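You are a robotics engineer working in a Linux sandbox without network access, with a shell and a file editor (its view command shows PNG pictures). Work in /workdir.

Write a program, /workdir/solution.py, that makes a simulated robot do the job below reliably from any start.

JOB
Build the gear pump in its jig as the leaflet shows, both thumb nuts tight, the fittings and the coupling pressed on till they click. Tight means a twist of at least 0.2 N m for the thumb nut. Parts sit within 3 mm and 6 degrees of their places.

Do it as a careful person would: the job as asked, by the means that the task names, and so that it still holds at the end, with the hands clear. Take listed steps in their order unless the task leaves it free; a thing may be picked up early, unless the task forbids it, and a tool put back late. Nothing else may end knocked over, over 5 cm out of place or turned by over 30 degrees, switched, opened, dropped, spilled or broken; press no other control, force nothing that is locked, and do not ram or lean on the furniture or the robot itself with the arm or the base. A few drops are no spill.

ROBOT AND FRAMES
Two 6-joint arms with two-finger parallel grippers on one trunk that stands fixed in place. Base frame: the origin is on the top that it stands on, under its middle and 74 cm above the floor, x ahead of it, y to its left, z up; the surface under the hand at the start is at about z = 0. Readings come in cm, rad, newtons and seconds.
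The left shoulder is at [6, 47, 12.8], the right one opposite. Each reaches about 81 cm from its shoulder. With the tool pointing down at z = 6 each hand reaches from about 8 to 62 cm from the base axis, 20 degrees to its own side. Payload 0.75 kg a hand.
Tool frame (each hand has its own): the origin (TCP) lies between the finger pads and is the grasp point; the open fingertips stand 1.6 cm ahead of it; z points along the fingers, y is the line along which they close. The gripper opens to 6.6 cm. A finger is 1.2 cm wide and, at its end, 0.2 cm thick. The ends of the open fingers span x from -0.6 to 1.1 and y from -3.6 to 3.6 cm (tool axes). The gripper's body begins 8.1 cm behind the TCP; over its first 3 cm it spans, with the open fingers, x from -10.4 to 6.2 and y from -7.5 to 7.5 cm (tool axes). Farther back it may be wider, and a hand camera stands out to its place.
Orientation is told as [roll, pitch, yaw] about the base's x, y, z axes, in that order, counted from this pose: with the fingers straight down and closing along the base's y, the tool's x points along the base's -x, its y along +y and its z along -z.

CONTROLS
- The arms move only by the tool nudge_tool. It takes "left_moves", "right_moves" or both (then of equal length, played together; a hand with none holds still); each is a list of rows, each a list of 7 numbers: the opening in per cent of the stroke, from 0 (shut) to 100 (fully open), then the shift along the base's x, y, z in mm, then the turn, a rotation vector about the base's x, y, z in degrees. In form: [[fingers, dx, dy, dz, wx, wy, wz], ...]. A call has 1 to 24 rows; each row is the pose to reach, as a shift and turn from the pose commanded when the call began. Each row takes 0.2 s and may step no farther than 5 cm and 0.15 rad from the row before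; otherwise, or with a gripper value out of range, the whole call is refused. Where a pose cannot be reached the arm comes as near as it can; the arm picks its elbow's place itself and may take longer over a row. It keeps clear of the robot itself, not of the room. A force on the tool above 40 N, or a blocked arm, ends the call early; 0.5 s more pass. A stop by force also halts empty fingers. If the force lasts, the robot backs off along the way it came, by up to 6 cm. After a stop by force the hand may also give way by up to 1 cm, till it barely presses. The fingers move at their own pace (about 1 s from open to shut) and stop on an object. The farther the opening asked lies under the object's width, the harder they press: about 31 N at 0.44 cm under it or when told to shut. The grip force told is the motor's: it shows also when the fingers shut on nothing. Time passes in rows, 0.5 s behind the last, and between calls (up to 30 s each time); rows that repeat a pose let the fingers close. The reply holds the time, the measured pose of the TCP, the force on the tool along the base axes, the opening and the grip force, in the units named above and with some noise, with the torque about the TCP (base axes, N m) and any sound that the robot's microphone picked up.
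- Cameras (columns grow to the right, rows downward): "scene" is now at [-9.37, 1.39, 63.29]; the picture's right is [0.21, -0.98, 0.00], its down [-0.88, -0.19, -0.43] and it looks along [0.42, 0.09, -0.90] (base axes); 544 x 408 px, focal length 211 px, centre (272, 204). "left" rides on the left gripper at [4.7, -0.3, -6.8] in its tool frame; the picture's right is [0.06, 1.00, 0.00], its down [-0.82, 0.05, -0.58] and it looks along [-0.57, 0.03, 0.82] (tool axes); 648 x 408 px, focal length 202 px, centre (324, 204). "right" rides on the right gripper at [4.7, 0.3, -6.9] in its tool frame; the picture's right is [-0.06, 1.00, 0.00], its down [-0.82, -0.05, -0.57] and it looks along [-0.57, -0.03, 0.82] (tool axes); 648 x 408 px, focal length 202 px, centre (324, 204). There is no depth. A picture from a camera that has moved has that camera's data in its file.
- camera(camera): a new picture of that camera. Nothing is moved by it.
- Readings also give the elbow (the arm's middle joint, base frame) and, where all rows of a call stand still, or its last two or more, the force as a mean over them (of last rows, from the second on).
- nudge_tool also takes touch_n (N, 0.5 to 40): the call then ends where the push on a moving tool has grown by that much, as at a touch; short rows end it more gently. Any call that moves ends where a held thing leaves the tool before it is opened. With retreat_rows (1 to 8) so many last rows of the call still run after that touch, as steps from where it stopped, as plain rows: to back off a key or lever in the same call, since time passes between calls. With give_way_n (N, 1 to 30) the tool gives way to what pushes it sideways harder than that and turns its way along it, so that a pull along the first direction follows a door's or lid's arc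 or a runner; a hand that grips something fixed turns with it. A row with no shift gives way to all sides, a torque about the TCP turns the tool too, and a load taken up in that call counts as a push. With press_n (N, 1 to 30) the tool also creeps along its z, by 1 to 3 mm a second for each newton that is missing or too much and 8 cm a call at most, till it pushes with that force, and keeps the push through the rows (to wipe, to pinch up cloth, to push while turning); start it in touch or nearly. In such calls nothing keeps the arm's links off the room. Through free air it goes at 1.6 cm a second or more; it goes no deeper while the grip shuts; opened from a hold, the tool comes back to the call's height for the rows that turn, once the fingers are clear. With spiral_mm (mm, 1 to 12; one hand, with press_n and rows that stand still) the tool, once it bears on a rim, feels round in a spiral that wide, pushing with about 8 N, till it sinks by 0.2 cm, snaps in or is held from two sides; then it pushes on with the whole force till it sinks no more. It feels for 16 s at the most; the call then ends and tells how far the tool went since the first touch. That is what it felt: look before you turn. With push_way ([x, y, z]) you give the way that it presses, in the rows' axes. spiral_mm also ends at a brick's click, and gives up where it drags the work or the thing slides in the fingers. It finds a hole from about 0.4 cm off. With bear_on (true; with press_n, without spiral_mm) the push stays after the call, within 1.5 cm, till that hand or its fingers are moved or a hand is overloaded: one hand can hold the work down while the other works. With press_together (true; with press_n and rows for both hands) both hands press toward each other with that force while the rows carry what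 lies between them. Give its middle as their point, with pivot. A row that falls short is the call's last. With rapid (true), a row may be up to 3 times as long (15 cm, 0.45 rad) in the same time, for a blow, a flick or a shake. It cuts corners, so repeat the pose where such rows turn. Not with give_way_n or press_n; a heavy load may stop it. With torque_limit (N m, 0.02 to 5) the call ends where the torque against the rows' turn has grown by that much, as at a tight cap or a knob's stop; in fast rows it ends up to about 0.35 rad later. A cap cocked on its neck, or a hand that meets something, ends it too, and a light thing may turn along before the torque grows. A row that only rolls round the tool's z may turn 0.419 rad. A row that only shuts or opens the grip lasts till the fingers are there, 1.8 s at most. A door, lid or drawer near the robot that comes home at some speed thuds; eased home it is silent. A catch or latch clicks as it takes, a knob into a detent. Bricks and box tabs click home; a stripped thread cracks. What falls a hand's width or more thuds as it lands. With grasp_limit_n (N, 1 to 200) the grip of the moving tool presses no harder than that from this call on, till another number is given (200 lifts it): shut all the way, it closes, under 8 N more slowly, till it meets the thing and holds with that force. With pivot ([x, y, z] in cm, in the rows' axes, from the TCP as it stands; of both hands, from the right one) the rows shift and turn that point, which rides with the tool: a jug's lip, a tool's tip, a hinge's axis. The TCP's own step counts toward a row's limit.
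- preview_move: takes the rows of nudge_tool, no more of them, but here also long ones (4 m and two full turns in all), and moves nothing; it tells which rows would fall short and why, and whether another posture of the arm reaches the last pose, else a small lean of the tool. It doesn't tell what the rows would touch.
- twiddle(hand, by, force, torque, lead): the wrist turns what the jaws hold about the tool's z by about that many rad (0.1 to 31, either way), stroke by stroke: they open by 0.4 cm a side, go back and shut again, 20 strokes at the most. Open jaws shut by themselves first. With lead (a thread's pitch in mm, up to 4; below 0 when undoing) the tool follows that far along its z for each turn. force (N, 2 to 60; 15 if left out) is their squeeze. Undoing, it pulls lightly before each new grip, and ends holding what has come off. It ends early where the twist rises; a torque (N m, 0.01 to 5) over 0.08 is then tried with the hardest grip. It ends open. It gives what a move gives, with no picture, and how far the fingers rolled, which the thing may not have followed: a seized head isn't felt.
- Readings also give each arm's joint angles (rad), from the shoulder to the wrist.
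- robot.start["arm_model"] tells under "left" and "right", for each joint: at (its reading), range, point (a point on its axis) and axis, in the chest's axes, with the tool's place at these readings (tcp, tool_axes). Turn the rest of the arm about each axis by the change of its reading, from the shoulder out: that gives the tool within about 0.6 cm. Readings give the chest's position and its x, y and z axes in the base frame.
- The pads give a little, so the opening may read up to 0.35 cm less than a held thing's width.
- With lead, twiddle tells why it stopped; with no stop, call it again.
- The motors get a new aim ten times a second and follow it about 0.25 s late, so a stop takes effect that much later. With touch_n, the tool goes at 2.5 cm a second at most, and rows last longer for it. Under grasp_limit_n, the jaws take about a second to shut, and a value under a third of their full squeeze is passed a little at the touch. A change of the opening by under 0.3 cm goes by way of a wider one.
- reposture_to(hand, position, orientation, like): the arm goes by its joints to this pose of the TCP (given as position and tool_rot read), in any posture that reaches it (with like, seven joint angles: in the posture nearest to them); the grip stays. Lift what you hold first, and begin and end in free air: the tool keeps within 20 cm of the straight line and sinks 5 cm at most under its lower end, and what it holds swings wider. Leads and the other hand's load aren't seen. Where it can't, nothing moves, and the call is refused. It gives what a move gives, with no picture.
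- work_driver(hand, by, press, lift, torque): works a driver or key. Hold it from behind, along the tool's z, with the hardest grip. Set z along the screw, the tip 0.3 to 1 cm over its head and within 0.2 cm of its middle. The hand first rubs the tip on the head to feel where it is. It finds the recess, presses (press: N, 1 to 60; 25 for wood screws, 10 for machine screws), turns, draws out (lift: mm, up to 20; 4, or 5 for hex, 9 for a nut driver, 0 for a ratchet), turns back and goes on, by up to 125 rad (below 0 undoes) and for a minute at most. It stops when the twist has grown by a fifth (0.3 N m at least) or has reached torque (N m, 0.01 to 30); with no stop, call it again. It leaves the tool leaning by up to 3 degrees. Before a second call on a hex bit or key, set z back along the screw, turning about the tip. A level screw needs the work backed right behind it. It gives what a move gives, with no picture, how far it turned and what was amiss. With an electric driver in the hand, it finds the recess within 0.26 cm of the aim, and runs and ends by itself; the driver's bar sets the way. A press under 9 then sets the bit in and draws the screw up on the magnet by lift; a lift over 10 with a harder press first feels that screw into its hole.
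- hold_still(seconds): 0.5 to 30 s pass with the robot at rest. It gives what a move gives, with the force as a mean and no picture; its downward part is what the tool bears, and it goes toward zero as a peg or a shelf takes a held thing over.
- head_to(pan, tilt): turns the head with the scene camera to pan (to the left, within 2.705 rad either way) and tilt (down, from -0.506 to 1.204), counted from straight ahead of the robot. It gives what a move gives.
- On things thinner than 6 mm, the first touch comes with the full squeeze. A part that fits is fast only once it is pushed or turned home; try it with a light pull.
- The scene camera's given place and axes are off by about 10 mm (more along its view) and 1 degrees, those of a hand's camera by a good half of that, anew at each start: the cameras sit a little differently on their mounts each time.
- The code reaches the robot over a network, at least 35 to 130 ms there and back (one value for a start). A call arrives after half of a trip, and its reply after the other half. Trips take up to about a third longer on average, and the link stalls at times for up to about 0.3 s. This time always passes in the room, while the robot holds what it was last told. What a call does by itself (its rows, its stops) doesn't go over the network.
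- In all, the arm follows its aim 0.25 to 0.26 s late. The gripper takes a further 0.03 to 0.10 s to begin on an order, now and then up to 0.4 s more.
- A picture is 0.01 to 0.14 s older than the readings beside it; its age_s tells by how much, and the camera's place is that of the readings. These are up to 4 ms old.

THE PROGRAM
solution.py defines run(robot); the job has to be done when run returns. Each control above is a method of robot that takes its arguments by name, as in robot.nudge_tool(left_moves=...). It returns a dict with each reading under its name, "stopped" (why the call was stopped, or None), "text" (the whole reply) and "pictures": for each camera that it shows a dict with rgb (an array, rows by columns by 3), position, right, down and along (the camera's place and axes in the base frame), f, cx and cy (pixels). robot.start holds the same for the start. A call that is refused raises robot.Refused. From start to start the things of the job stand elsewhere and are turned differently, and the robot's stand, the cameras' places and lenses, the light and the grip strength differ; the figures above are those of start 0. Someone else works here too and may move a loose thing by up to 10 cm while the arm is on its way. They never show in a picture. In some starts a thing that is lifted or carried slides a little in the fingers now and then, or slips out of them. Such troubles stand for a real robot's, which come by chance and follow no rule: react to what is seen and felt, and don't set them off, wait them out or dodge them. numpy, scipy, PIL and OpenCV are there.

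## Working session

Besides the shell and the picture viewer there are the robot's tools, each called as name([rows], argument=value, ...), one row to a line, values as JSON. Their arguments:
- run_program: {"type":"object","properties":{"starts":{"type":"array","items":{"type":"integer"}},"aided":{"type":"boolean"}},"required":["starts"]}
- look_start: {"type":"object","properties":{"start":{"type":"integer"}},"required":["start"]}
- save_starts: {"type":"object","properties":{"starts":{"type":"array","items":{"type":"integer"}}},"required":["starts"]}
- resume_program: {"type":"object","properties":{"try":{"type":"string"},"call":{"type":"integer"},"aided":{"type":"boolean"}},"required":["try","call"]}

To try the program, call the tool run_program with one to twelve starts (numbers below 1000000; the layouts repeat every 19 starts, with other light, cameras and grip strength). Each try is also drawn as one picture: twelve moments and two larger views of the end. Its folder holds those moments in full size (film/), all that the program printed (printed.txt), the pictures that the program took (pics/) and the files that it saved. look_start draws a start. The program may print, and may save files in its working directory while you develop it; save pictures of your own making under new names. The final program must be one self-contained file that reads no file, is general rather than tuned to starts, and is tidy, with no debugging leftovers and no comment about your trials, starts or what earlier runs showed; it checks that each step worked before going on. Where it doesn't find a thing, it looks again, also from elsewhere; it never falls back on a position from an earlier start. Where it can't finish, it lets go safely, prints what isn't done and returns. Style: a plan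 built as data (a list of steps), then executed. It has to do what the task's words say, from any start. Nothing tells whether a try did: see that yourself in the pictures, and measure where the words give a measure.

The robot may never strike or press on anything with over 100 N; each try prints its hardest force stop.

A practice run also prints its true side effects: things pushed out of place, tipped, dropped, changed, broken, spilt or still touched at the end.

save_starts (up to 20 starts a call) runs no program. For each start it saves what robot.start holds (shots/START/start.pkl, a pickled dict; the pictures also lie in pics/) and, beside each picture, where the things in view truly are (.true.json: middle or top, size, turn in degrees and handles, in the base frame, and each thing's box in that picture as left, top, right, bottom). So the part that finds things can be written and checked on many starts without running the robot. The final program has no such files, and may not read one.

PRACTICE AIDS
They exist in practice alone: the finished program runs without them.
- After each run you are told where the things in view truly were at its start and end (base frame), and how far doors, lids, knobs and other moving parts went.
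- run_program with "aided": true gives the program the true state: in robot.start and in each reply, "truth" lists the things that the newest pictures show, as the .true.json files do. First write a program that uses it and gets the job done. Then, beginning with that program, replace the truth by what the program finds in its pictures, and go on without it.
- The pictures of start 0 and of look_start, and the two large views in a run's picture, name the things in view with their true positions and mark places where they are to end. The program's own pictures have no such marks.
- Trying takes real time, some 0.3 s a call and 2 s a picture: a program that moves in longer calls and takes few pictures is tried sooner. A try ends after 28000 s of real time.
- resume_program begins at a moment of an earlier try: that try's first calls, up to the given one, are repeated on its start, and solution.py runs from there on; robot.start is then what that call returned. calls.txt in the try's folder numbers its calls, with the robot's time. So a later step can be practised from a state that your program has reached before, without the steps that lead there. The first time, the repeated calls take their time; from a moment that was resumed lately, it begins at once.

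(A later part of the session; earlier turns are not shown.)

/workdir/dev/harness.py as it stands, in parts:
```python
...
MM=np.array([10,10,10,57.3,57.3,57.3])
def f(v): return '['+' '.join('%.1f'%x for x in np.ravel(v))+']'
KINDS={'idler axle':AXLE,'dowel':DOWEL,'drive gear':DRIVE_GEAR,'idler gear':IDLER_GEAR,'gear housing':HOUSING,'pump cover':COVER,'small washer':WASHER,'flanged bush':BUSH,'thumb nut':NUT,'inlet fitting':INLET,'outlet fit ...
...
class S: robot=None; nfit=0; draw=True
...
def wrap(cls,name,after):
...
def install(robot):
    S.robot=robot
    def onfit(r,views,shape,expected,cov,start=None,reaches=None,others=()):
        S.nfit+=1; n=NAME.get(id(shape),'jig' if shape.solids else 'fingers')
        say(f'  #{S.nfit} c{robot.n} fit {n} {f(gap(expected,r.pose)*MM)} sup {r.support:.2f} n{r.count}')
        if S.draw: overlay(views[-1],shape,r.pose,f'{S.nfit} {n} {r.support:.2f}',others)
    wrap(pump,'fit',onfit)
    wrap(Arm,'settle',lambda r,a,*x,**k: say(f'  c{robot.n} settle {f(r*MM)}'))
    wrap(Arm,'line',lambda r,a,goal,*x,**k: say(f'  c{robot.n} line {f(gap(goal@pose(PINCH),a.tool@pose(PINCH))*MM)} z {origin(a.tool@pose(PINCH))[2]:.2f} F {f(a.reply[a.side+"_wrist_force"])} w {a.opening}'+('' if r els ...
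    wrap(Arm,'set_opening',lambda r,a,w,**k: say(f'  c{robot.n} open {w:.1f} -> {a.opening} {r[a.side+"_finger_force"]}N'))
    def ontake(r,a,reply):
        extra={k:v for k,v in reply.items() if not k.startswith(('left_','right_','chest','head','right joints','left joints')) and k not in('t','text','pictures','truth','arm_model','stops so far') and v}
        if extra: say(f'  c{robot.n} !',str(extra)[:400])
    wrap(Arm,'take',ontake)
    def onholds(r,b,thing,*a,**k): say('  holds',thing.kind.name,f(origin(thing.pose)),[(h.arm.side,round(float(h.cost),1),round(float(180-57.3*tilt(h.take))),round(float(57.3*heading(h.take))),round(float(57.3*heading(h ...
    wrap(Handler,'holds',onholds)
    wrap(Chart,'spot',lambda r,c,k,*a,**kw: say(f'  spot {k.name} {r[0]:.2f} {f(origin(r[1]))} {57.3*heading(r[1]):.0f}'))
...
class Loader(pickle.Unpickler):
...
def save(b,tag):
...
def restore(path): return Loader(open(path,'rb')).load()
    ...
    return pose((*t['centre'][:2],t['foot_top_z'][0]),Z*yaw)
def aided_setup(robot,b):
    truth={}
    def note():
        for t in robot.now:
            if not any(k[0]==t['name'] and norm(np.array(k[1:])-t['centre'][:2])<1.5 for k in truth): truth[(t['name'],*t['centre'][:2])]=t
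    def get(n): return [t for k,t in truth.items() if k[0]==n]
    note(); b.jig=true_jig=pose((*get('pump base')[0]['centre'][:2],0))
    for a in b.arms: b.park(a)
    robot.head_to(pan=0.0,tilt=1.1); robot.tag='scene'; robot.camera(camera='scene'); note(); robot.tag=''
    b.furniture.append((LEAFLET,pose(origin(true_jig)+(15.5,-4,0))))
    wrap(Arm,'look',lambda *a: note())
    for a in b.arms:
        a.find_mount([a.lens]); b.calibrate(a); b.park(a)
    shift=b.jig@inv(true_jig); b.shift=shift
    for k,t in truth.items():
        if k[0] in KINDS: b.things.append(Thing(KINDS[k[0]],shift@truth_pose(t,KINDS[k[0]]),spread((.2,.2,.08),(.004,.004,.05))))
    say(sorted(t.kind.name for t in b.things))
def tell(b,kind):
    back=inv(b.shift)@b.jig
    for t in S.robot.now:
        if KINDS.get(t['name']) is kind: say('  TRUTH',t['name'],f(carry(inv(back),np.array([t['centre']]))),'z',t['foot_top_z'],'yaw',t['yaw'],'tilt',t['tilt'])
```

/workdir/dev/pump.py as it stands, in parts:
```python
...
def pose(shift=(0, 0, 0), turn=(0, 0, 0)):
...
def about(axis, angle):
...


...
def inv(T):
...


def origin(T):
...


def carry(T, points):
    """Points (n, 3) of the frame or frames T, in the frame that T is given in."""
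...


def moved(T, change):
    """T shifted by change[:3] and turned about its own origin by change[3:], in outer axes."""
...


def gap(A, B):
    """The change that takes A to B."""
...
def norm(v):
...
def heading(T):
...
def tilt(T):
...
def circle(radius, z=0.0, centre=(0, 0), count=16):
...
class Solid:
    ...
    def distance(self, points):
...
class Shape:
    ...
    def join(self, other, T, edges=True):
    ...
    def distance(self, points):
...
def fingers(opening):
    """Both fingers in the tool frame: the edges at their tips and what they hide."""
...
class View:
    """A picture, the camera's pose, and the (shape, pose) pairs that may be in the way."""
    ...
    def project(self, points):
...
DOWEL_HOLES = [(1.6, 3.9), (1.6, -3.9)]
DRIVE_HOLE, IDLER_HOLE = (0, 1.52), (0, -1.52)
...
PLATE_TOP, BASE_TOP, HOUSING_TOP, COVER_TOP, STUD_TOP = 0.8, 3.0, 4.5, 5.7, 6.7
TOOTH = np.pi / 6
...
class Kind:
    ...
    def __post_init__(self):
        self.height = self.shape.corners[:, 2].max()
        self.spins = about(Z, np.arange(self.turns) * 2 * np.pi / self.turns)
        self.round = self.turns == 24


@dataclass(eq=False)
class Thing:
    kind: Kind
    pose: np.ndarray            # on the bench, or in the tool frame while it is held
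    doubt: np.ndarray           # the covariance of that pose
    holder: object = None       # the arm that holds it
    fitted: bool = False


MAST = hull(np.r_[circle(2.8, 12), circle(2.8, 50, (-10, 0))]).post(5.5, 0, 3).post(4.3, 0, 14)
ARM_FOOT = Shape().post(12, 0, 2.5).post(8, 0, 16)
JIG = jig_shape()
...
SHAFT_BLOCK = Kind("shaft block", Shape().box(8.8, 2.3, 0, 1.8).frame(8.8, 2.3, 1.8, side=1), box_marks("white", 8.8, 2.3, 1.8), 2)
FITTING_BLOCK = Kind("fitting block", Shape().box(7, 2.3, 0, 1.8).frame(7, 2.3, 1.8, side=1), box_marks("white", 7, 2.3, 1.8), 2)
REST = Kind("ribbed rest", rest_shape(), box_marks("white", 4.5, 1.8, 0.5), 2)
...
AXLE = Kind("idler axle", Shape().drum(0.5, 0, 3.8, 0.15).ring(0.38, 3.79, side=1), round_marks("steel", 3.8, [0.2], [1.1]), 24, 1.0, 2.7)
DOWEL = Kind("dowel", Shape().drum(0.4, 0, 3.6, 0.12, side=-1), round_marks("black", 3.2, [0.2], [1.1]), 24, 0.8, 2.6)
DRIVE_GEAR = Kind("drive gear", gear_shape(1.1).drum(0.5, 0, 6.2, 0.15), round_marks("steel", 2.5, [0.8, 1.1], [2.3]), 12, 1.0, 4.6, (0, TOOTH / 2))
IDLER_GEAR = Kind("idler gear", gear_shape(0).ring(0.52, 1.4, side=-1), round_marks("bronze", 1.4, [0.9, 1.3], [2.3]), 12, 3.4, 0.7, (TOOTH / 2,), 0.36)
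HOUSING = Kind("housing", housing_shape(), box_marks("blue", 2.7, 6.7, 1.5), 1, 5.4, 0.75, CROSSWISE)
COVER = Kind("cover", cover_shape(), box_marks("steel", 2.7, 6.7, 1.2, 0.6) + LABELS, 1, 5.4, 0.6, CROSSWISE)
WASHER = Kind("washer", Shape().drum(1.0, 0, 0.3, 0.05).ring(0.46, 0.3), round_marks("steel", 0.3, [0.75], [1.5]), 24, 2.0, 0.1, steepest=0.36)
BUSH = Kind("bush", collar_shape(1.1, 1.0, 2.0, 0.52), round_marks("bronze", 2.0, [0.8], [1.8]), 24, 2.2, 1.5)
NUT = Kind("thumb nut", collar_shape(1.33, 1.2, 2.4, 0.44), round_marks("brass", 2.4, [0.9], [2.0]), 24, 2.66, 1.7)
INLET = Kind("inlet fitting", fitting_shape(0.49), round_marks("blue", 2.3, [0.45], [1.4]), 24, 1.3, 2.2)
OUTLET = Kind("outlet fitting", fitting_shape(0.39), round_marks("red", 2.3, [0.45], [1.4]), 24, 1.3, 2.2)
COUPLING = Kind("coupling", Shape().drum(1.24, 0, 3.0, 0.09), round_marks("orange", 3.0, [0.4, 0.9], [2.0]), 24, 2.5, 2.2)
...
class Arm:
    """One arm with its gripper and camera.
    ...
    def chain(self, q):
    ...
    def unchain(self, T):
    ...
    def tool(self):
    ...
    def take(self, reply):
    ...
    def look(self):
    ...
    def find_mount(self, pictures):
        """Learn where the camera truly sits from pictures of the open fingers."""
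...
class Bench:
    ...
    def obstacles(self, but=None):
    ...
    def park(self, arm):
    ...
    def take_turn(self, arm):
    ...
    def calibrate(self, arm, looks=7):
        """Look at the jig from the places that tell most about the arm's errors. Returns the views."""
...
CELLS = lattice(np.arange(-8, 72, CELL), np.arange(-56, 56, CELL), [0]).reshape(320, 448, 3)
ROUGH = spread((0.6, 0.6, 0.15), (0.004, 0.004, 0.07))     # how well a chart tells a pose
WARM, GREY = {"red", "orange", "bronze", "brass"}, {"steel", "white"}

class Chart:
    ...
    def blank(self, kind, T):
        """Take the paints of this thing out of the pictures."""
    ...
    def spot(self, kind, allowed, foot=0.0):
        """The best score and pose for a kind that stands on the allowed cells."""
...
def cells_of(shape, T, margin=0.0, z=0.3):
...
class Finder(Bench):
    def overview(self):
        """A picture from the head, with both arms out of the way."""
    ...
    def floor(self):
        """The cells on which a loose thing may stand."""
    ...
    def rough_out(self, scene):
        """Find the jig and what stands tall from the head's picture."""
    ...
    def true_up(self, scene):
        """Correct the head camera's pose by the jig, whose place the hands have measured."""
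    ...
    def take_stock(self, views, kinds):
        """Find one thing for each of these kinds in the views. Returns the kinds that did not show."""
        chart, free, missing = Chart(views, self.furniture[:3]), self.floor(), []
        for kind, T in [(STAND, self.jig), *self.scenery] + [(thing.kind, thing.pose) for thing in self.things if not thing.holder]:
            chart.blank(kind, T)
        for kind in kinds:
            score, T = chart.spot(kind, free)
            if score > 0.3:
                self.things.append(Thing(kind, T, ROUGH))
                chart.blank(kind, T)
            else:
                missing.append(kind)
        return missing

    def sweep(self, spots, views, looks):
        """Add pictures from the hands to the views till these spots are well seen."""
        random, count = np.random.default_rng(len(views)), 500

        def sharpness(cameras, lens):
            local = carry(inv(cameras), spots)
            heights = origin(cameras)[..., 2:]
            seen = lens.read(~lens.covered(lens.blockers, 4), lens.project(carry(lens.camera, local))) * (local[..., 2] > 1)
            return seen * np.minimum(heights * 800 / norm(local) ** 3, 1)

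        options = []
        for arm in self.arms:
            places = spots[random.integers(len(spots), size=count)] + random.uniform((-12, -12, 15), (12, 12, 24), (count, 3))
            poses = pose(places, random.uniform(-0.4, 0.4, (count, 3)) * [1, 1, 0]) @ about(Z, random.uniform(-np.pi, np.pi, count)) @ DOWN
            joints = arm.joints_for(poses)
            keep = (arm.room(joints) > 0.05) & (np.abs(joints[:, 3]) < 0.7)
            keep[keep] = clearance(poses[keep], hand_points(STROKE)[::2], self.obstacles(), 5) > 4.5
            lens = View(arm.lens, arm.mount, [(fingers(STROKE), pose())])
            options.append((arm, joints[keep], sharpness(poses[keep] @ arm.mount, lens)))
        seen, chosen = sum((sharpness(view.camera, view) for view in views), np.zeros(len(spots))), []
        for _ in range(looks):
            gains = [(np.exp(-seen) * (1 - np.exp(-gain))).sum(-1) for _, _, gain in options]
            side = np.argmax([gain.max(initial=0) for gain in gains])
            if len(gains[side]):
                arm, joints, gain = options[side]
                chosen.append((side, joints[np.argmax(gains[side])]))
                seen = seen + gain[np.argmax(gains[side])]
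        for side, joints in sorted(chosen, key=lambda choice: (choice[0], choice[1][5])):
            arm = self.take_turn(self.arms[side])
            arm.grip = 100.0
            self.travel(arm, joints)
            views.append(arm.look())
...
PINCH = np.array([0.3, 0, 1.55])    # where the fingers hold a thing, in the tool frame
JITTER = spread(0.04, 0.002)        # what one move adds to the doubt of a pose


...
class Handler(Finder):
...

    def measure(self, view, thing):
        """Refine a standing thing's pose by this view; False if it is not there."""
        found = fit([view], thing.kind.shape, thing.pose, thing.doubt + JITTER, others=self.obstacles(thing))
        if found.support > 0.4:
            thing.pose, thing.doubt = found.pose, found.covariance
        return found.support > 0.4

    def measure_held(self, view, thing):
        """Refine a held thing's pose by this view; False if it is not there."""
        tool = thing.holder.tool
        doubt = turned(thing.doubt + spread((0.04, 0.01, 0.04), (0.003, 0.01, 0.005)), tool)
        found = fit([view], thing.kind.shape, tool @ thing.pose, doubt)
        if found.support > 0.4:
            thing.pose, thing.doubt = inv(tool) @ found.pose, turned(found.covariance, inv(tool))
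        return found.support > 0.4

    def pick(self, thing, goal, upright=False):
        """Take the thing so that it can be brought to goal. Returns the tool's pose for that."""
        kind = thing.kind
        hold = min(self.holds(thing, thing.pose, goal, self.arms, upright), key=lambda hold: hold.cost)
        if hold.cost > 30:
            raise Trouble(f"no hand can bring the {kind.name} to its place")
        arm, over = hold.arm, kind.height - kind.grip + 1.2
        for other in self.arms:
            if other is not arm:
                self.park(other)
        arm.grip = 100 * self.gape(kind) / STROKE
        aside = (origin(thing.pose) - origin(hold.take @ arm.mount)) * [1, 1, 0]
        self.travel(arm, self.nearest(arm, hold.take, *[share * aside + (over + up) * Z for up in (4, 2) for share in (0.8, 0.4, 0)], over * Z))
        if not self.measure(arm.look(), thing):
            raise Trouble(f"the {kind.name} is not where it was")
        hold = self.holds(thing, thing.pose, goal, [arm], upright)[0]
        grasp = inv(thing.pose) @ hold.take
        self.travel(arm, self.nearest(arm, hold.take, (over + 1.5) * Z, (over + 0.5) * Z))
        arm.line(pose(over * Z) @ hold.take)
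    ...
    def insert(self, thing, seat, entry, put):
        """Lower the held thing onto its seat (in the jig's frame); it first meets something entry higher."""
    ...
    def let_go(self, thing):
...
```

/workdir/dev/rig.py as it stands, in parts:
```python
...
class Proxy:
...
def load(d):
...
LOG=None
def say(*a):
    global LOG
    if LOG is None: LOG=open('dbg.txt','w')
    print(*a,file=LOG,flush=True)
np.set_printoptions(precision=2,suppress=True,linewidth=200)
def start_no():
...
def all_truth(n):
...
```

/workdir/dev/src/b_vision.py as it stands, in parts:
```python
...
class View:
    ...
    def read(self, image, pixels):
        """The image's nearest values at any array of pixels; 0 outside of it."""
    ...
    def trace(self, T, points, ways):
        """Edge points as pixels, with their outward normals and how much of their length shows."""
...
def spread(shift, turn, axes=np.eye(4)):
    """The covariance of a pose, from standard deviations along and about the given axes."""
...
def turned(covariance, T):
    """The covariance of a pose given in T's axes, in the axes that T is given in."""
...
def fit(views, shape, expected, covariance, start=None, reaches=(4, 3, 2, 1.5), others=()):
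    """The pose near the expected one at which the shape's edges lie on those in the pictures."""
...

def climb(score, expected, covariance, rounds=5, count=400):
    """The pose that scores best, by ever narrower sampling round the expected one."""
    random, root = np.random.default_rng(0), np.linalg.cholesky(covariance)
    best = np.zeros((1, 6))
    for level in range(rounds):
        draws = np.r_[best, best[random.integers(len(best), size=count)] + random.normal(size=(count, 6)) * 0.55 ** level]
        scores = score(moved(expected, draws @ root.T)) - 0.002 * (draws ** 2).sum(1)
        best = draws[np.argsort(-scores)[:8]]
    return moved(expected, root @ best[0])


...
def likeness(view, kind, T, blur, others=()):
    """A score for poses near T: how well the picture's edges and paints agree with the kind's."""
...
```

```bash
cd /workdir && python - <<'E'
s=open('dev/src/b_vision.py').read()
s=s.replace('''def climb(score, expected, covariance, rounds=5, count=400):
    """The pose that scores best, by ever narrower sampling round the expected one."""
    random, root = np.random.default_rng(0), np.linalg.cholesky(covariance)
    best = np.zeros((1, 6))
    for level in range(rounds):
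        draws = np.r_[best, best[random.integers(len(best), size=count)] + random.normal(size=(count, 6)) * 0.55 ** level]
        scores = score(moved(expected, draws @ root.T)) - 0.002 * (draws ** 2).sum(1)
        best = draws[np.argsort(-scores)[:8]]
    return moved(expected, root @ best[0])
''','''def climb(score, expected, covariance, count=400):
    """The pose that scores best, by ever narrower sampling round the expected one."""
    random, root = np.random.default_rng(0), np.linalg.cholesky(covariance)
    best = np.zeros((1, 6))
    for width, size in ((1.2, count), (0.5, count // 2), (0.25, 300), (0.12, 200), (0.06, 100)):
        draws = np.r_[best, best[random.integers(len(best), size=size)] + random.normal(size=(size, 6)) * width]
        scores = score(moved(expected, draws @ root.T)) - 0.004 * (draws ** 2).sum(1)
        best = draws[np.argsort(-scores)[:8]]
    return moved(expected, root @ best[0])
''')
s+='''

def recognise(view, kind, expected, covariance, others=()):
    """Search for a thing round its expected pose. Returns its fit and how like it the picture is there."""
    reach = np.sqrt(covariance[:3, :3].trace()) * view.focal / norm(origin(expected) - origin(view.camera))
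    score = likeness(view, kind, expected, np.clip(reach / 6, 1, 2.5), others)
    start = climb(score, expected, covariance, int(np.clip(150 * reach, 400, 2000)))
    found = fit([view], kind.shape, expected, covariance, start, (3, 2, 1.5), others)
    return found, likeness(view, kind, found.pose, 0.8, others)(found.pose[None])[0]
'''
open('dev/src/b_vision.py','w').write(s)

s=open('dev/src/c_parts.py').read()
s=s.replace('''        self.round = self.turns == 24
''','''        self.round = self.turns == 24
        self.middle = np.array([0, 0, self.height / 2])

    def rests(self):
        """The poses other than upright in which it can lie on the bench, with its middle over the origin."""
        corners = self.shape.corners
        radii = norm(corners[:, :2])
        outline = ConvexHull(np.c_[np.r_[radii, -radii], np.tile(corners[:, 2], 2)])
        lengths = norm(np.diff(outline.points[outline.simplices], axis=1))[:, 0]
        angles = {round(np.arctan2(out, -up), 1) for (out, up, _), length in zip(outline.equations, lengths) if out > -0.01 and length > 0.9}
        poses = [about(Y, min(angle, np.pi) if angle < 3.05 else np.pi) @ pose(-self.middle) for angle in sorted(angles) if angle > 0.1]
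        return [pose(-carry(T, corners)[:, 2].min() * Z) @ T for T in poses]
''')
open('dev/src/c_parts.py','w').write(s)

s=open('dev/src/f_finding.py').read()
s=s.replace('''        for kind in kinds:
            score, T = chart.spot(kind, free)
            if score > 0.3:
                self.things.append(Thing(kind, T, ROUGH))
                chart.blank(kind, T)
            else:
                missing.append(kind)
        return missing
''','''        for kind in kinds:
            homes = [thing.pose for thing in self.things if thing.kind is {DOWEL: SHAFT_BLOCK, WASHER: REST}.get(kind)]
            if kind is WASHER and homes:
                score, T = 1, homes[0] @ pose((2.6 * (-1) ** sum(thing.kind is kind for thing in self.things), 0, 1.2))
            elif kind is DOWEL and homes:
                score, T = chart.spot(kind, cells_of(SHAFT_BLOCK.shape, homes[0], -0.8, 0.9), 0.5)
            else:
                score, T = chart.spot(kind, free)
            if score > 0.3:
                self.things.append(Thing(kind, T, ROUGH))
                chart.blank(kind, T)
            else:
                missing.append(kind)
        return missing

    def survey(self, kinds):
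        scene, views = self.overview(), []
        self.rough_out(scene)
        for arm in self.arms:
            arm.find_mount([arm.lens])
            views += self.calibrate(arm)
        views = self.sweep(CELLS[::12, ::12][self.floor()[::12, ::12]], views, 6)
        return self.take_stock(views + [self.true_up(scene)], kinds)

    def guesses(self, thing):
        """The poses, with their doubts, that a thing may have that is only roughly known."""
        kind, T = thing.kind, thing.pose
        poses = [T @ about(Z, angle) for angle in {1: (0, np.pi), 12: TOOTH * np.arange(3) / 3}.get(kind.turns, [0])]
        if JIG.distance(origin(inv(self.jig) @ T) + 0.4 * Z) < 0.8 and T[2, 3] < 0.3:
            poses += [pose(PLATE_TOP * Z) @ each for each in poses]
        return poses

    def measure(self, view, thing):
        """Refine a standing thing's pose by this view; False if it is not there."""
        others = self.obstacles(thing)
        poses = self.guesses(thing) if thing.doubt is ROUGH else [thing.pose]
        found, merit = max((recognise(view, thing.kind, T, thing.doubt + JITTER, others) for T in poses), key=lambda pair: pair[1])
        if merit > 0.4:
            thing.pose, thing.doubt = found.pose, found.covariance
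        return merit > 0.4
''')
s=s.replace("WARM, GREY =","JITTER = spread(0.04, 0.002)                                # what one move adds to the doubt of a pose\nWARM, GREY =")
open('dev/src/f_finding.py','w').write(s)

s=open('dev/src/g_handling.py').read()
s=s.replace("JITTER = spread(0.04, 0.002)        # what one move adds to the doubt of a pose\n","")
a=s.index('    def measure(self'); b=s.index('    def measure_held')
s=s[:a]+s[b:]
s=s.replace('''        found = fit([view], thing.kind.shape, tool @ thing.pose, doubt)
        if found.support > 0.4:
            thing.pose, thing.doubt = inv(tool) @ found.pose, turned(found.covariance, inv(tool))
        return found.support > 0.4
''','''        found, merit = recognise(view, thing.kind, tool @ thing.pose, doubt)
        if merit > 0.3:
            thing.pose, thing.doubt = inv(tool) @ found.pose, turned(found.covariance, inv(tool))
        return merit > 0.3
''')
s=s.replace('''        arm, over = hold.arm, kind.height - kind.grip + 1.2
        for other in self.arms:
            if other is not arm:
                self.park(other)
''','''        arm, over = self.take_turn(hold.arm), kind.height - kind.grip + 1.2
''')
open('dev/src/g_handling.py','w').write(s)

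s=open('dev/harness.py').read()
s=s.replace("""        say(f'  #{S.nfit} c{robot.n} fit {n} {f(gap(expected,r.pose)*MM)} sup {r.support:.2f} n{r.count}')""","""        say(f'  #{S.nfit} c{robot.n} fit {n} {f(gap(expected,r.pose)*MM)} sup {r.support:.2f} n{r.count}',end='' if sys._getframe(2).f_code.co_name=='recognise' else '\\n')""")
s=s.replace("    wrap(pump,'fit',onfit)","    wrap(pump,'fit',onfit); wrap(pump,'recognise',lambda r,*a,**k: say(f' merit {r[1]:.2f} sd {f(np.sqrt(np.diag(r[0].covariance))*MM)}'))")
a=s.index('def aided_setup'); 
s=s[:a]+'''def tell(b,kind):
    base=[t for t in rig.all_truth(rig.start_no()).values() if t['name']=='pump base'][0]['centre']
    for t in getattr(S.robot,'now',[]):
        if KINDS.get(t['name']) is kind: say('  TRUTH',t['name'],f(np.array(t['centre'][:2])-base[:2]),'z',t['foot_top_z'],'yaw',t['yaw'],'tilt',t['tilt'])
'''
open('dev/harness.py','w').write(s)
s=open('dev/rig.py').read()
s=s.replace("def say(*a):","def say(*a,**k):").replace("print(*a,file=LOG,flush=True)","print(*a,file=LOG,flush=True,**k)")
open('dev/rig.py','w').write(s)
E
python dev/build.py
cat > solution.py <<'E'
import sys; sys.path.insert(0,'/workdir/dev')
from harness import *
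def run(robot):
    robot=rig.Proxy(robot); install(robot); robot.n=54
    b,_=restore('/workdir/runs/014_start16/ck/54.pk'); b.things=[]
    b.take_stock(restore('/workdir/runs/014_start16/views.pk'),[HOUSING,COVER,SHAFT_BLOCK,FITTING_BLOCK,REST,NUT,NUT,COUPLING,IDLER_GEAR,BUSH,INLET,OUTLET,DRIVE_GEAR,AXLE,DOWEL,DOWEL,WASHER,WASHER])
    steps=[(AXLE,(*IDLER_HOLE,1.9),1.1),(DOWEL,(*DOWEL_HOLES[0],1.9),1.1),(DOWEL,(*DOWEL_HOLES[1],1.9),1.1),(DRIVE_GEAR,(*DRIVE_HOLE,1.9),1.1)]
    for kind,p,entry in steps:
        save(b,kind.name)
        thing=next(t for t in b.things if t.kind is kind and not t.fitted); seat=pose(p)
        try:
            put=b.pick(thing,b.jig@seat); arm=thing.holder; say('short',b.insert(thing,seat,entry,put)); b.let_go(thing); thing.fitted=True
            b.measure(arm.look(),thing); say('  seat',f(gap(b.jig@seat,thing.pose)*MM)); tell(b,kind)
        except Trouble as e: say('TROUBLE',e); break
    save(b,'end'); print('ok')
E
tail -3 runs/014_start16/calls.txt; python -c "
import sys; sys.path.insert(0,'dev')
from pump import *
for k in (AXLE,DOWEL,DRIVE_GEAR,IDLER_GEAR,BUSH,NUT,INLET,COUPLING,WASHER): print(k.name,[round(57.3*float(tilt(T))) for T in k.rests()])"
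```

```text
52 128.8 s nudge_tool
53 129.9 s nudge_tool
54 130.0 s camera
idler axle [92]
dowel [92]
drive gear [40, 92, 109]
idler gear [92]
bush [74]
thumb nut [69, 92]
inlet fitting [80, 92]
coupling [92]
washer []
```

resume_program(try="014_start16", call=54, aided=true)

```text
start 16: the program ran to its end; ended at 204 s after 46 calls; force stops 0; side effects: none; picture: runs/015_start16/film.png
truly, at the start (base frame, cm): idler axle middle [12.6, 35.6, 1.9], turned 56.0 degrees; drive gear middle [30.6, 32.3, 3.1], turned -155.0 degrees; idler gear middle [6.8, 11.8, 0.7], turned -101.0 degrees; gear housing middle [25.4, 19.3, 0.8], turned -91.0 degrees; pump cover middle [35.4, 14.3, 0.6], turned -121.0 degrees; flanged bush middle [23.1, -20.8, 1.0], turned -24.0 degrees; small washer middle [13.0, -5.5, 1.4], turned -91.0 degrees; small washer middle [13.0, -10.7, 1.4], turned -91.0 degrees; inlet fitting middle [17.0, 1.8, 1.6], turned 84.0 degrees; outlet fitting middle [26.9, -37.4, 1.6], turned 104.0 degrees; thumb nut middle [28.7, -23.3, 1.2], turned -146.0 degrees; thumb nut middle [9.0, -26.1, 1.2], turned 140.0 degrees; drive coupling middle [34.4, -0.7, 1.5], turned 37.0 degrees; pump base middle [26.5, -6.0, 3.8], turned -90.0 degrees; pump leaflet middle [52.9, -10.4, 13.3], turned -91.0 degrees; shaft block middle [16.7, 18.4, 0.9], turned -96.0 degrees
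truly, at the end (base frame, cm): idler axle middle [26.5, -7.4, 3.7], turned -103.0 degrees; drive gear middle [30.6, 32.3, 3.1], turned -155.0 degrees; idler gear middle [6.8, 11.8, 0.7], turned -101.0 degrees; gear housing middle [25.4, 19.3, 0.8], turned -91.0 degrees; pump cover middle [35.4, 14.3, 0.6], turned -121.0 degrees; flanged bush middle [23.1, -20.8, 1.0], turned -24.0 degrees; small washer middle [13.0, -5.5, 1.4], turned -91.0 degrees; small washer middle [13.0, -10.7, 1.4], turned -91.0 degrees; inlet fitting middle [17.0, 1.8, 1.6], turned 84.0 degrees; outlet fitting middle [26.9, -37.4, 1.6], turned 104.0 degrees; thumb nut middle [28.7, -23.3, 1.2], turned -146.0 degrees; thumb nut middle [9.0, -26.1, 1.2], turned 140.0 degrees; drive coupling middle [34.4, -0.7, 1.5], turned 37.0 degrees; shaft block middle [16.7, 18.6, 0.9], turned -96.0 degrees; pump base middle [26.5, -5.9, 3.8], turned -90.0 degrees; pump carton middle [55.5, -51.0, 5.5], turned -95.0 degrees
ok
```

```bash
cd /workdir && d=$(ls -d runs/* | tail -1); echo $d; grep -v "spot" $d/dbg.txt
```

```text
runs/015_start16
== c54 idler axle cpu 14
  holds idler axle [13.0 35.8 0.0] [('left', 1.4, 15, 120, -45), ('right', inf, 30, 180, 105)]
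  #1 c57 fit idler axle [-4.9 2.0 -0.2 0.1 0.0 -0.0] sup 0.69 n32 merit 1.40 sd [0.2 0.2 1.5 0.2 0.3 4.0]
  holds idler axle [12.5 35.9 -0.0] [('left', 3.2, 15, 120, -45)]
  c59 line [0.2 1.2 0.2 0.2 0.1 -0.1] z 4.99 F [0.1 -0.9 6.4] w 2.78
  #2 c60 fit idler axle [0.4 0.0 0.0 0.0 0.0 -0.0] sup 0.56 n78 merit 1.20 sd [0.2 0.3 1.2 0.2 0.3 4.0]
  c61 line [-1.9 -0.2 0.2 0.1 0.0 0.3] z 3.30 F [0.1 -0.9 5.8] w 2.78
  c62 line [0.5 0.5 0.2 -0.5 0.0 -0.2] z 2.70 F [-0.5 -2.4 6.1] w 2.78
  c63 open 0.0 -> 0.89 32.8N
  c64 line [0.5 -0.2 1.2 -0.4 -0.2 -0.1] z 5.20 F [1.1 0.6 -8.4] w 0.89
  c67 line [-0.4 0.0 -6.2 0.6 0.6 0.3] z 6.18 F [6.4 -20.8 -0.4] w 0.89
  #3 c68 fit idler axle [0.2 -0.2 0.0 0.4 0.3 -0.1] sup 0.55 n47 merit 0.34 sd [0.3 0.4 1.1 0.5 0.5 4.1]
  #4 c68 fit jig [0.4 0.1 0.2 0.1 0.1 0.0] sup 1.00 n218
  c69 line [-0.5 -0.5 0.7 -0.1 -0.2 0.1] z 6.14 F [6.1 -19.0 0.0] w 0.89
  #5 c70 fit idler axle [0.3 -0.3 0.5 -0.3 -0.1 -0.3] sup 0.52 n47 merit 0.50 sd [0.3 0.4 1.0 0.5 0.5 4.1]
  #6 c70 fit jig [0.3 0.0 0.1 0.0 0.0 -0.0] sup 1.00 n216
  c73 settle [0.3 0.9 -6.2 0.4 0.3 -0.1]
  c74 line [0.2 -0.0 4.6 -0.4 -0.2 -0.3] z 5.57 F [1.0 -6.8 5.1] w 0.89
short 1.1034039704370757
  c75 open 2.0 -> 2.07 0.0N
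  c76 line [-0.2 0.1 -5.3 0.5 0.2 -0.2] z 7.27 F [-0.7 1.3 -6.5] w 2.07
  #7 c77 fit idler axle [1.3 -1.3 -0.6 0.3 1.3 -0.0] sup 0.65 n78 merit 0.75 sd [0.3 0.4 1.0 0.5 0.5 1.2]
  seat [1.9 -1.5 10.6 -1.7 0.1 -165.5]
  TRUTH idler axle [0.0 -1.5] z [1.8, 5.6] yaw -103.0 tilt 0
== c77 dowel cpu 17
  holds dowel [17.2 21.2 0.5] [('left', 0.7, 0, 105, 135), ('right', inf, 30, 180, -30)]
  #8 c79 fit dowel [-1.9 0.9 0.0 0.0 -0.0 -0.0] sup 0.81 n37 merit 1.50 sd [0.2 0.3 1.5 0.3 0.3 4.0]
  holds dowel [17.1 21.3 0.5] [('left', 0.7, 0, 105, 135)]
  c81 line [-1.8 0.4 -1.2 0.0 0.0 0.1] z 5.18 F [3.0 -1.0 5.7] w 2.65
  #9 c82 fit dowel [-0.1 -0.1 -0.8 0.0 -0.0 0.0] sup 0.84 n35 merit 1.47 sd [0.2 0.5 0.9 0.3 0.3 4.0]
  c83 line [-0.8 0.3 -0.7 -0.1 0.2 0.1] z 3.55 F [0.3 -2.4 5.0] w 2.65
  c84 line [0.8 0.1 0.7 0.2 -0.1 -0.1] z 3.09 F [1.1 -2.3 5.4] w 2.65
  c85 open 0.0 -> 0.64 32.6N
  c86 line [-1.1 0.1 -0.4 -0.1 0.3 0.0] z 5.45 F [-1.7 0.2 -7.6] w 0.64
  c88 line [-1.1 0.1 -3.2 0.1 0.4 0.1] z 6.45 F [8.7 -19.1 1.9] w 0.64
  #10 c89 fit dowel [0.8 -0.7 -0.3 -0.4 -0.8 0.1] sup 0.95 n22 merit 1.07 sd [0.4 0.4 0.9 0.6 0.6 4.2]
  #11 c89 fit jig [-0.1 0.6 0.0 -0.1 -0.1 -0.0] sup 0.98 n200
  c90 line [0.3 -0.5 1.4 -0.2 -0.1 0.1] z 6.18 F [-3.3 7.1 0.0] w 0.64
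  #12 c91 fit dowel [0.2 -0.2 -0.1 -0.3 -0.3 0.0] sup 0.95 n22 merit 1.09 sd [0.3 0.4 1.0 0.6 0.5 4.2]
  #13 c91 fit jig [-0.2 0.4 -0.1 -0.1 -0.1 -0.0] sup 0.97 n196
  c93 settle [-0.3 0.2 -3.9 0.3 0.3 0.2]
  c94 line [-0.3 -0.6 1.4 -0.3 0.3 -0.1] z 5.29 F [2.6 -4.9 4.9] w 0.64
  c95 line [-0.1 -0.1 0.4 0.0 -0.1 0.1] z 4.53 F [3.0 -5.6 4.7] w 0.64
short 0.037216307401105375
  c96 open 1.8 -> 1.85 0.1N
  c97 line [-0.8 1.4 -6.4 0.8 0.4 0.0] z 6.22 F [-1.2 1.7 -6.2] w 1.85
  #14 c98 fit dowel [-0.2 1.1 -0.9 -0.4 -0.5 -0.0] sup 0.86 n39 merit 1.25 sd [0.6 0.6 0.9 0.9 0.9 1.2]
  seat [-0.5 1.4 -0.6 -0.6 -0.6 30.3]
  TRUTH dowel [1.6 4.0] z [1.8, 5.4] yaw -63.0 tilt 0
== c98 dowel cpu 19
  holds dowel [17.0 25.2 0.5] [('left', 10.2, 15, 150, 90), ('right', inf, 30, 180, 0)]
  #15 c100 fit dowel [0.0 0.0 0.0 0.0 0.0 0.0] sup 0.00 n0 merit 0.00 sd [6.0 6.0 1.6 0.3 0.3 4.0]
TROUBLE the dowel is not where it was
== c100 end cpu 20
```

```bash
cd /workdir && grep spot runs/015_start16/dbg.txt | tail -4; python - <<'E'
import sys; sys.path.insert(0,'/workdir/dev')
from harness import *
b,_=restore('runs/015_start16/ck/100.pk')
for t in b.things: print(t.kind.name,f(origin(t.pose)),round(57.3*heading(t.pose)),end='; ')
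L=rig.load('runs/015_start16'); p=[r['pictures'][kw['camera']] for n,kw,r,t in L if n=='camera']
a=b.arms[0]; v=View(p[-1],a.tool@a.mount,[(fingers(a.opening),a.tool)]); im=v.rgb[:,:,::-1].copy()
for t in b.things:
    for q in v.project(carry(t.pose,t.kind.shape.corners)): cv2.circle(im,tuple(q.astype(int).tolist()),1,(0,0,255),-1)
cv2.imwrite('tmp/a.png',np.hstack([cv2.resize(im,None,fx=1.5,fy=1.5),cv2.resize(p[4]['rgb'][:,:,::-1],None,fx=1.5,fy=1.5)]))
E
cat > tmp/fric.py <<'E'
import sys,glob; sys.path.insert(0,'/workdir/dev')
from pump import *
import rig
rows=[]
for d in sys.argv[1:]:
    L=rig.load(d)
    class R: start=L[0][2]
    if 'arm_model' not in R.start or 'left' not in R.start.get('pictures',{}): R.start=rig.load(glob.glob('runs/014_start'+d.split('start')[1])[0])[0][2]
    A={h:Arm(R,h) for h in('left','right')}; last={h:np.zeros(6) for h in A}
    for h in A: A[h].take(L[0][2]) if h+'_position' in L[0][2] else 0
    for name,kw,r,tag in L[1:]:
        if name!='nudge_tool': continue
        h='left' if 'left_moves' in kw else 'right'; a=A[h]; M=np.array(kw[h+'_moves'])[:,1:]; M=np.c_[M[:,:3]/10,np.radians(M[:,3:])]
        q0=a.joints; Q=np.r_[[q0],a.unchain(moved(a.chain(q0),M))]; a.take(r); dq=np.diff(Q,axis=0)
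        fin=np.array([np.sign(c[np.abs(c)>1e-4][-1]) if (np.abs(c)>1e-4).any() else 0 for c in dq.T])
        if np.abs(Q[-1]-q0).max()<0.35 and not r['stopped']:
            elbow=a.links[0]*np.sin(q0[1]); reach=norm((origin(a.chain(q0))-a.shoulder)[:2])
            for j in range(6):
                if last[h][j]*fin[j]<0 and abs(a.joints[j]-q0[j])>.004: rows.append((j,reach,reach-elbow,fin[j]*(Q[-1][j]-a.joints[j])/2*1000,d[-2:],h))
        last[h]=np.where(fin!=0,fin,last[h])
for j in range(6):
    x=np.array([r[1:4] for r in rows if r[0]==j]); o=np.argsort(x[:,0]); print(j,len(x),' '.join('%.0f:%.1f'%(c[:,0].mean(),np.median(c[:,2]))+'±%.1f'%c[:,2].std() for c in np.array_split(x[o],6)))
E
python tmp/fric.py runs/009_start16 runs/015_start16 runs/013_start16
```

```text
  spot drive gear 0.83 [30.5 32.8 0.0] 0
  spot idler axle 0.72 [13.0 35.8 0.0] 0
  spot dowel 0.51 [17.2 21.2 0.5] 0
  spot dowel 0.48 [17.0 25.2 0.5] 0
housing [25.5 20.0 0.0] 4; cover [36.0 15.0 0.0] -32; shaft block [17.0 19.0 0.0] 88; fitting block [16.5 -28.5 0.0] 92; ribbed rest [13.5 -8.0 0.0] 92; thumb nut [29.2 -23.0 0.0] 0; thumb nut [9.5 -25.8 0.0] 0; coupling [34.5 -0.8 0.0] 0; idler gear [7.0 12.2 0.0] 0; bush [23.8 -20.5 0.0] 0; inlet fitting [17.5 2.2 0.0] 0; outlet fitting [27.5 -37.2 0.0] 0; drive gear [30.5 32.8 0.0] 0; idler axle [27.0 -7.3 3.0] -165; dowel [28.3 -1.6 1.8] 31; dowel [17.0 25.2 0.5] 0; washer [13.4 -5.4 1.2] 92; washer [13.6 -10.6 1.2] 92; 0 21 15:3.4±2.8 20:0.4±1.2 26:1.7±0.8 30:0.5±1.4 44:3.3±1.7 57:2.8±0.3
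1 21 16:9.2±4.9 23:10.9±0.5 29:15.3±1.1 38:19.3±0.5 47:19.7±8.0 56:21.7±1.5
2 19 24:7.1±0.7 33:5.0±0.4 38:4.8±3.0 43:7.1±2.0 49:5.9±1.9 55:3.5±1.8
3 21 16:2.2±4.0 24:2.2±0.6 29:1.4±1.4 37:1.6±1.5 54:3.0±1.3 58:1.7±1.1
4 16 17:2.6±0.3 28:2.6±2.8 32:3.2±2.1 42:4.8±1.7 53:3.3±0.1 56:0.9±2.6
5 33 16:1.7±6.0 25:2.6±2.1 30:2.4±2.2 34:3.2±3.5 42:3.4±1.9 56:2.5±1.0
```

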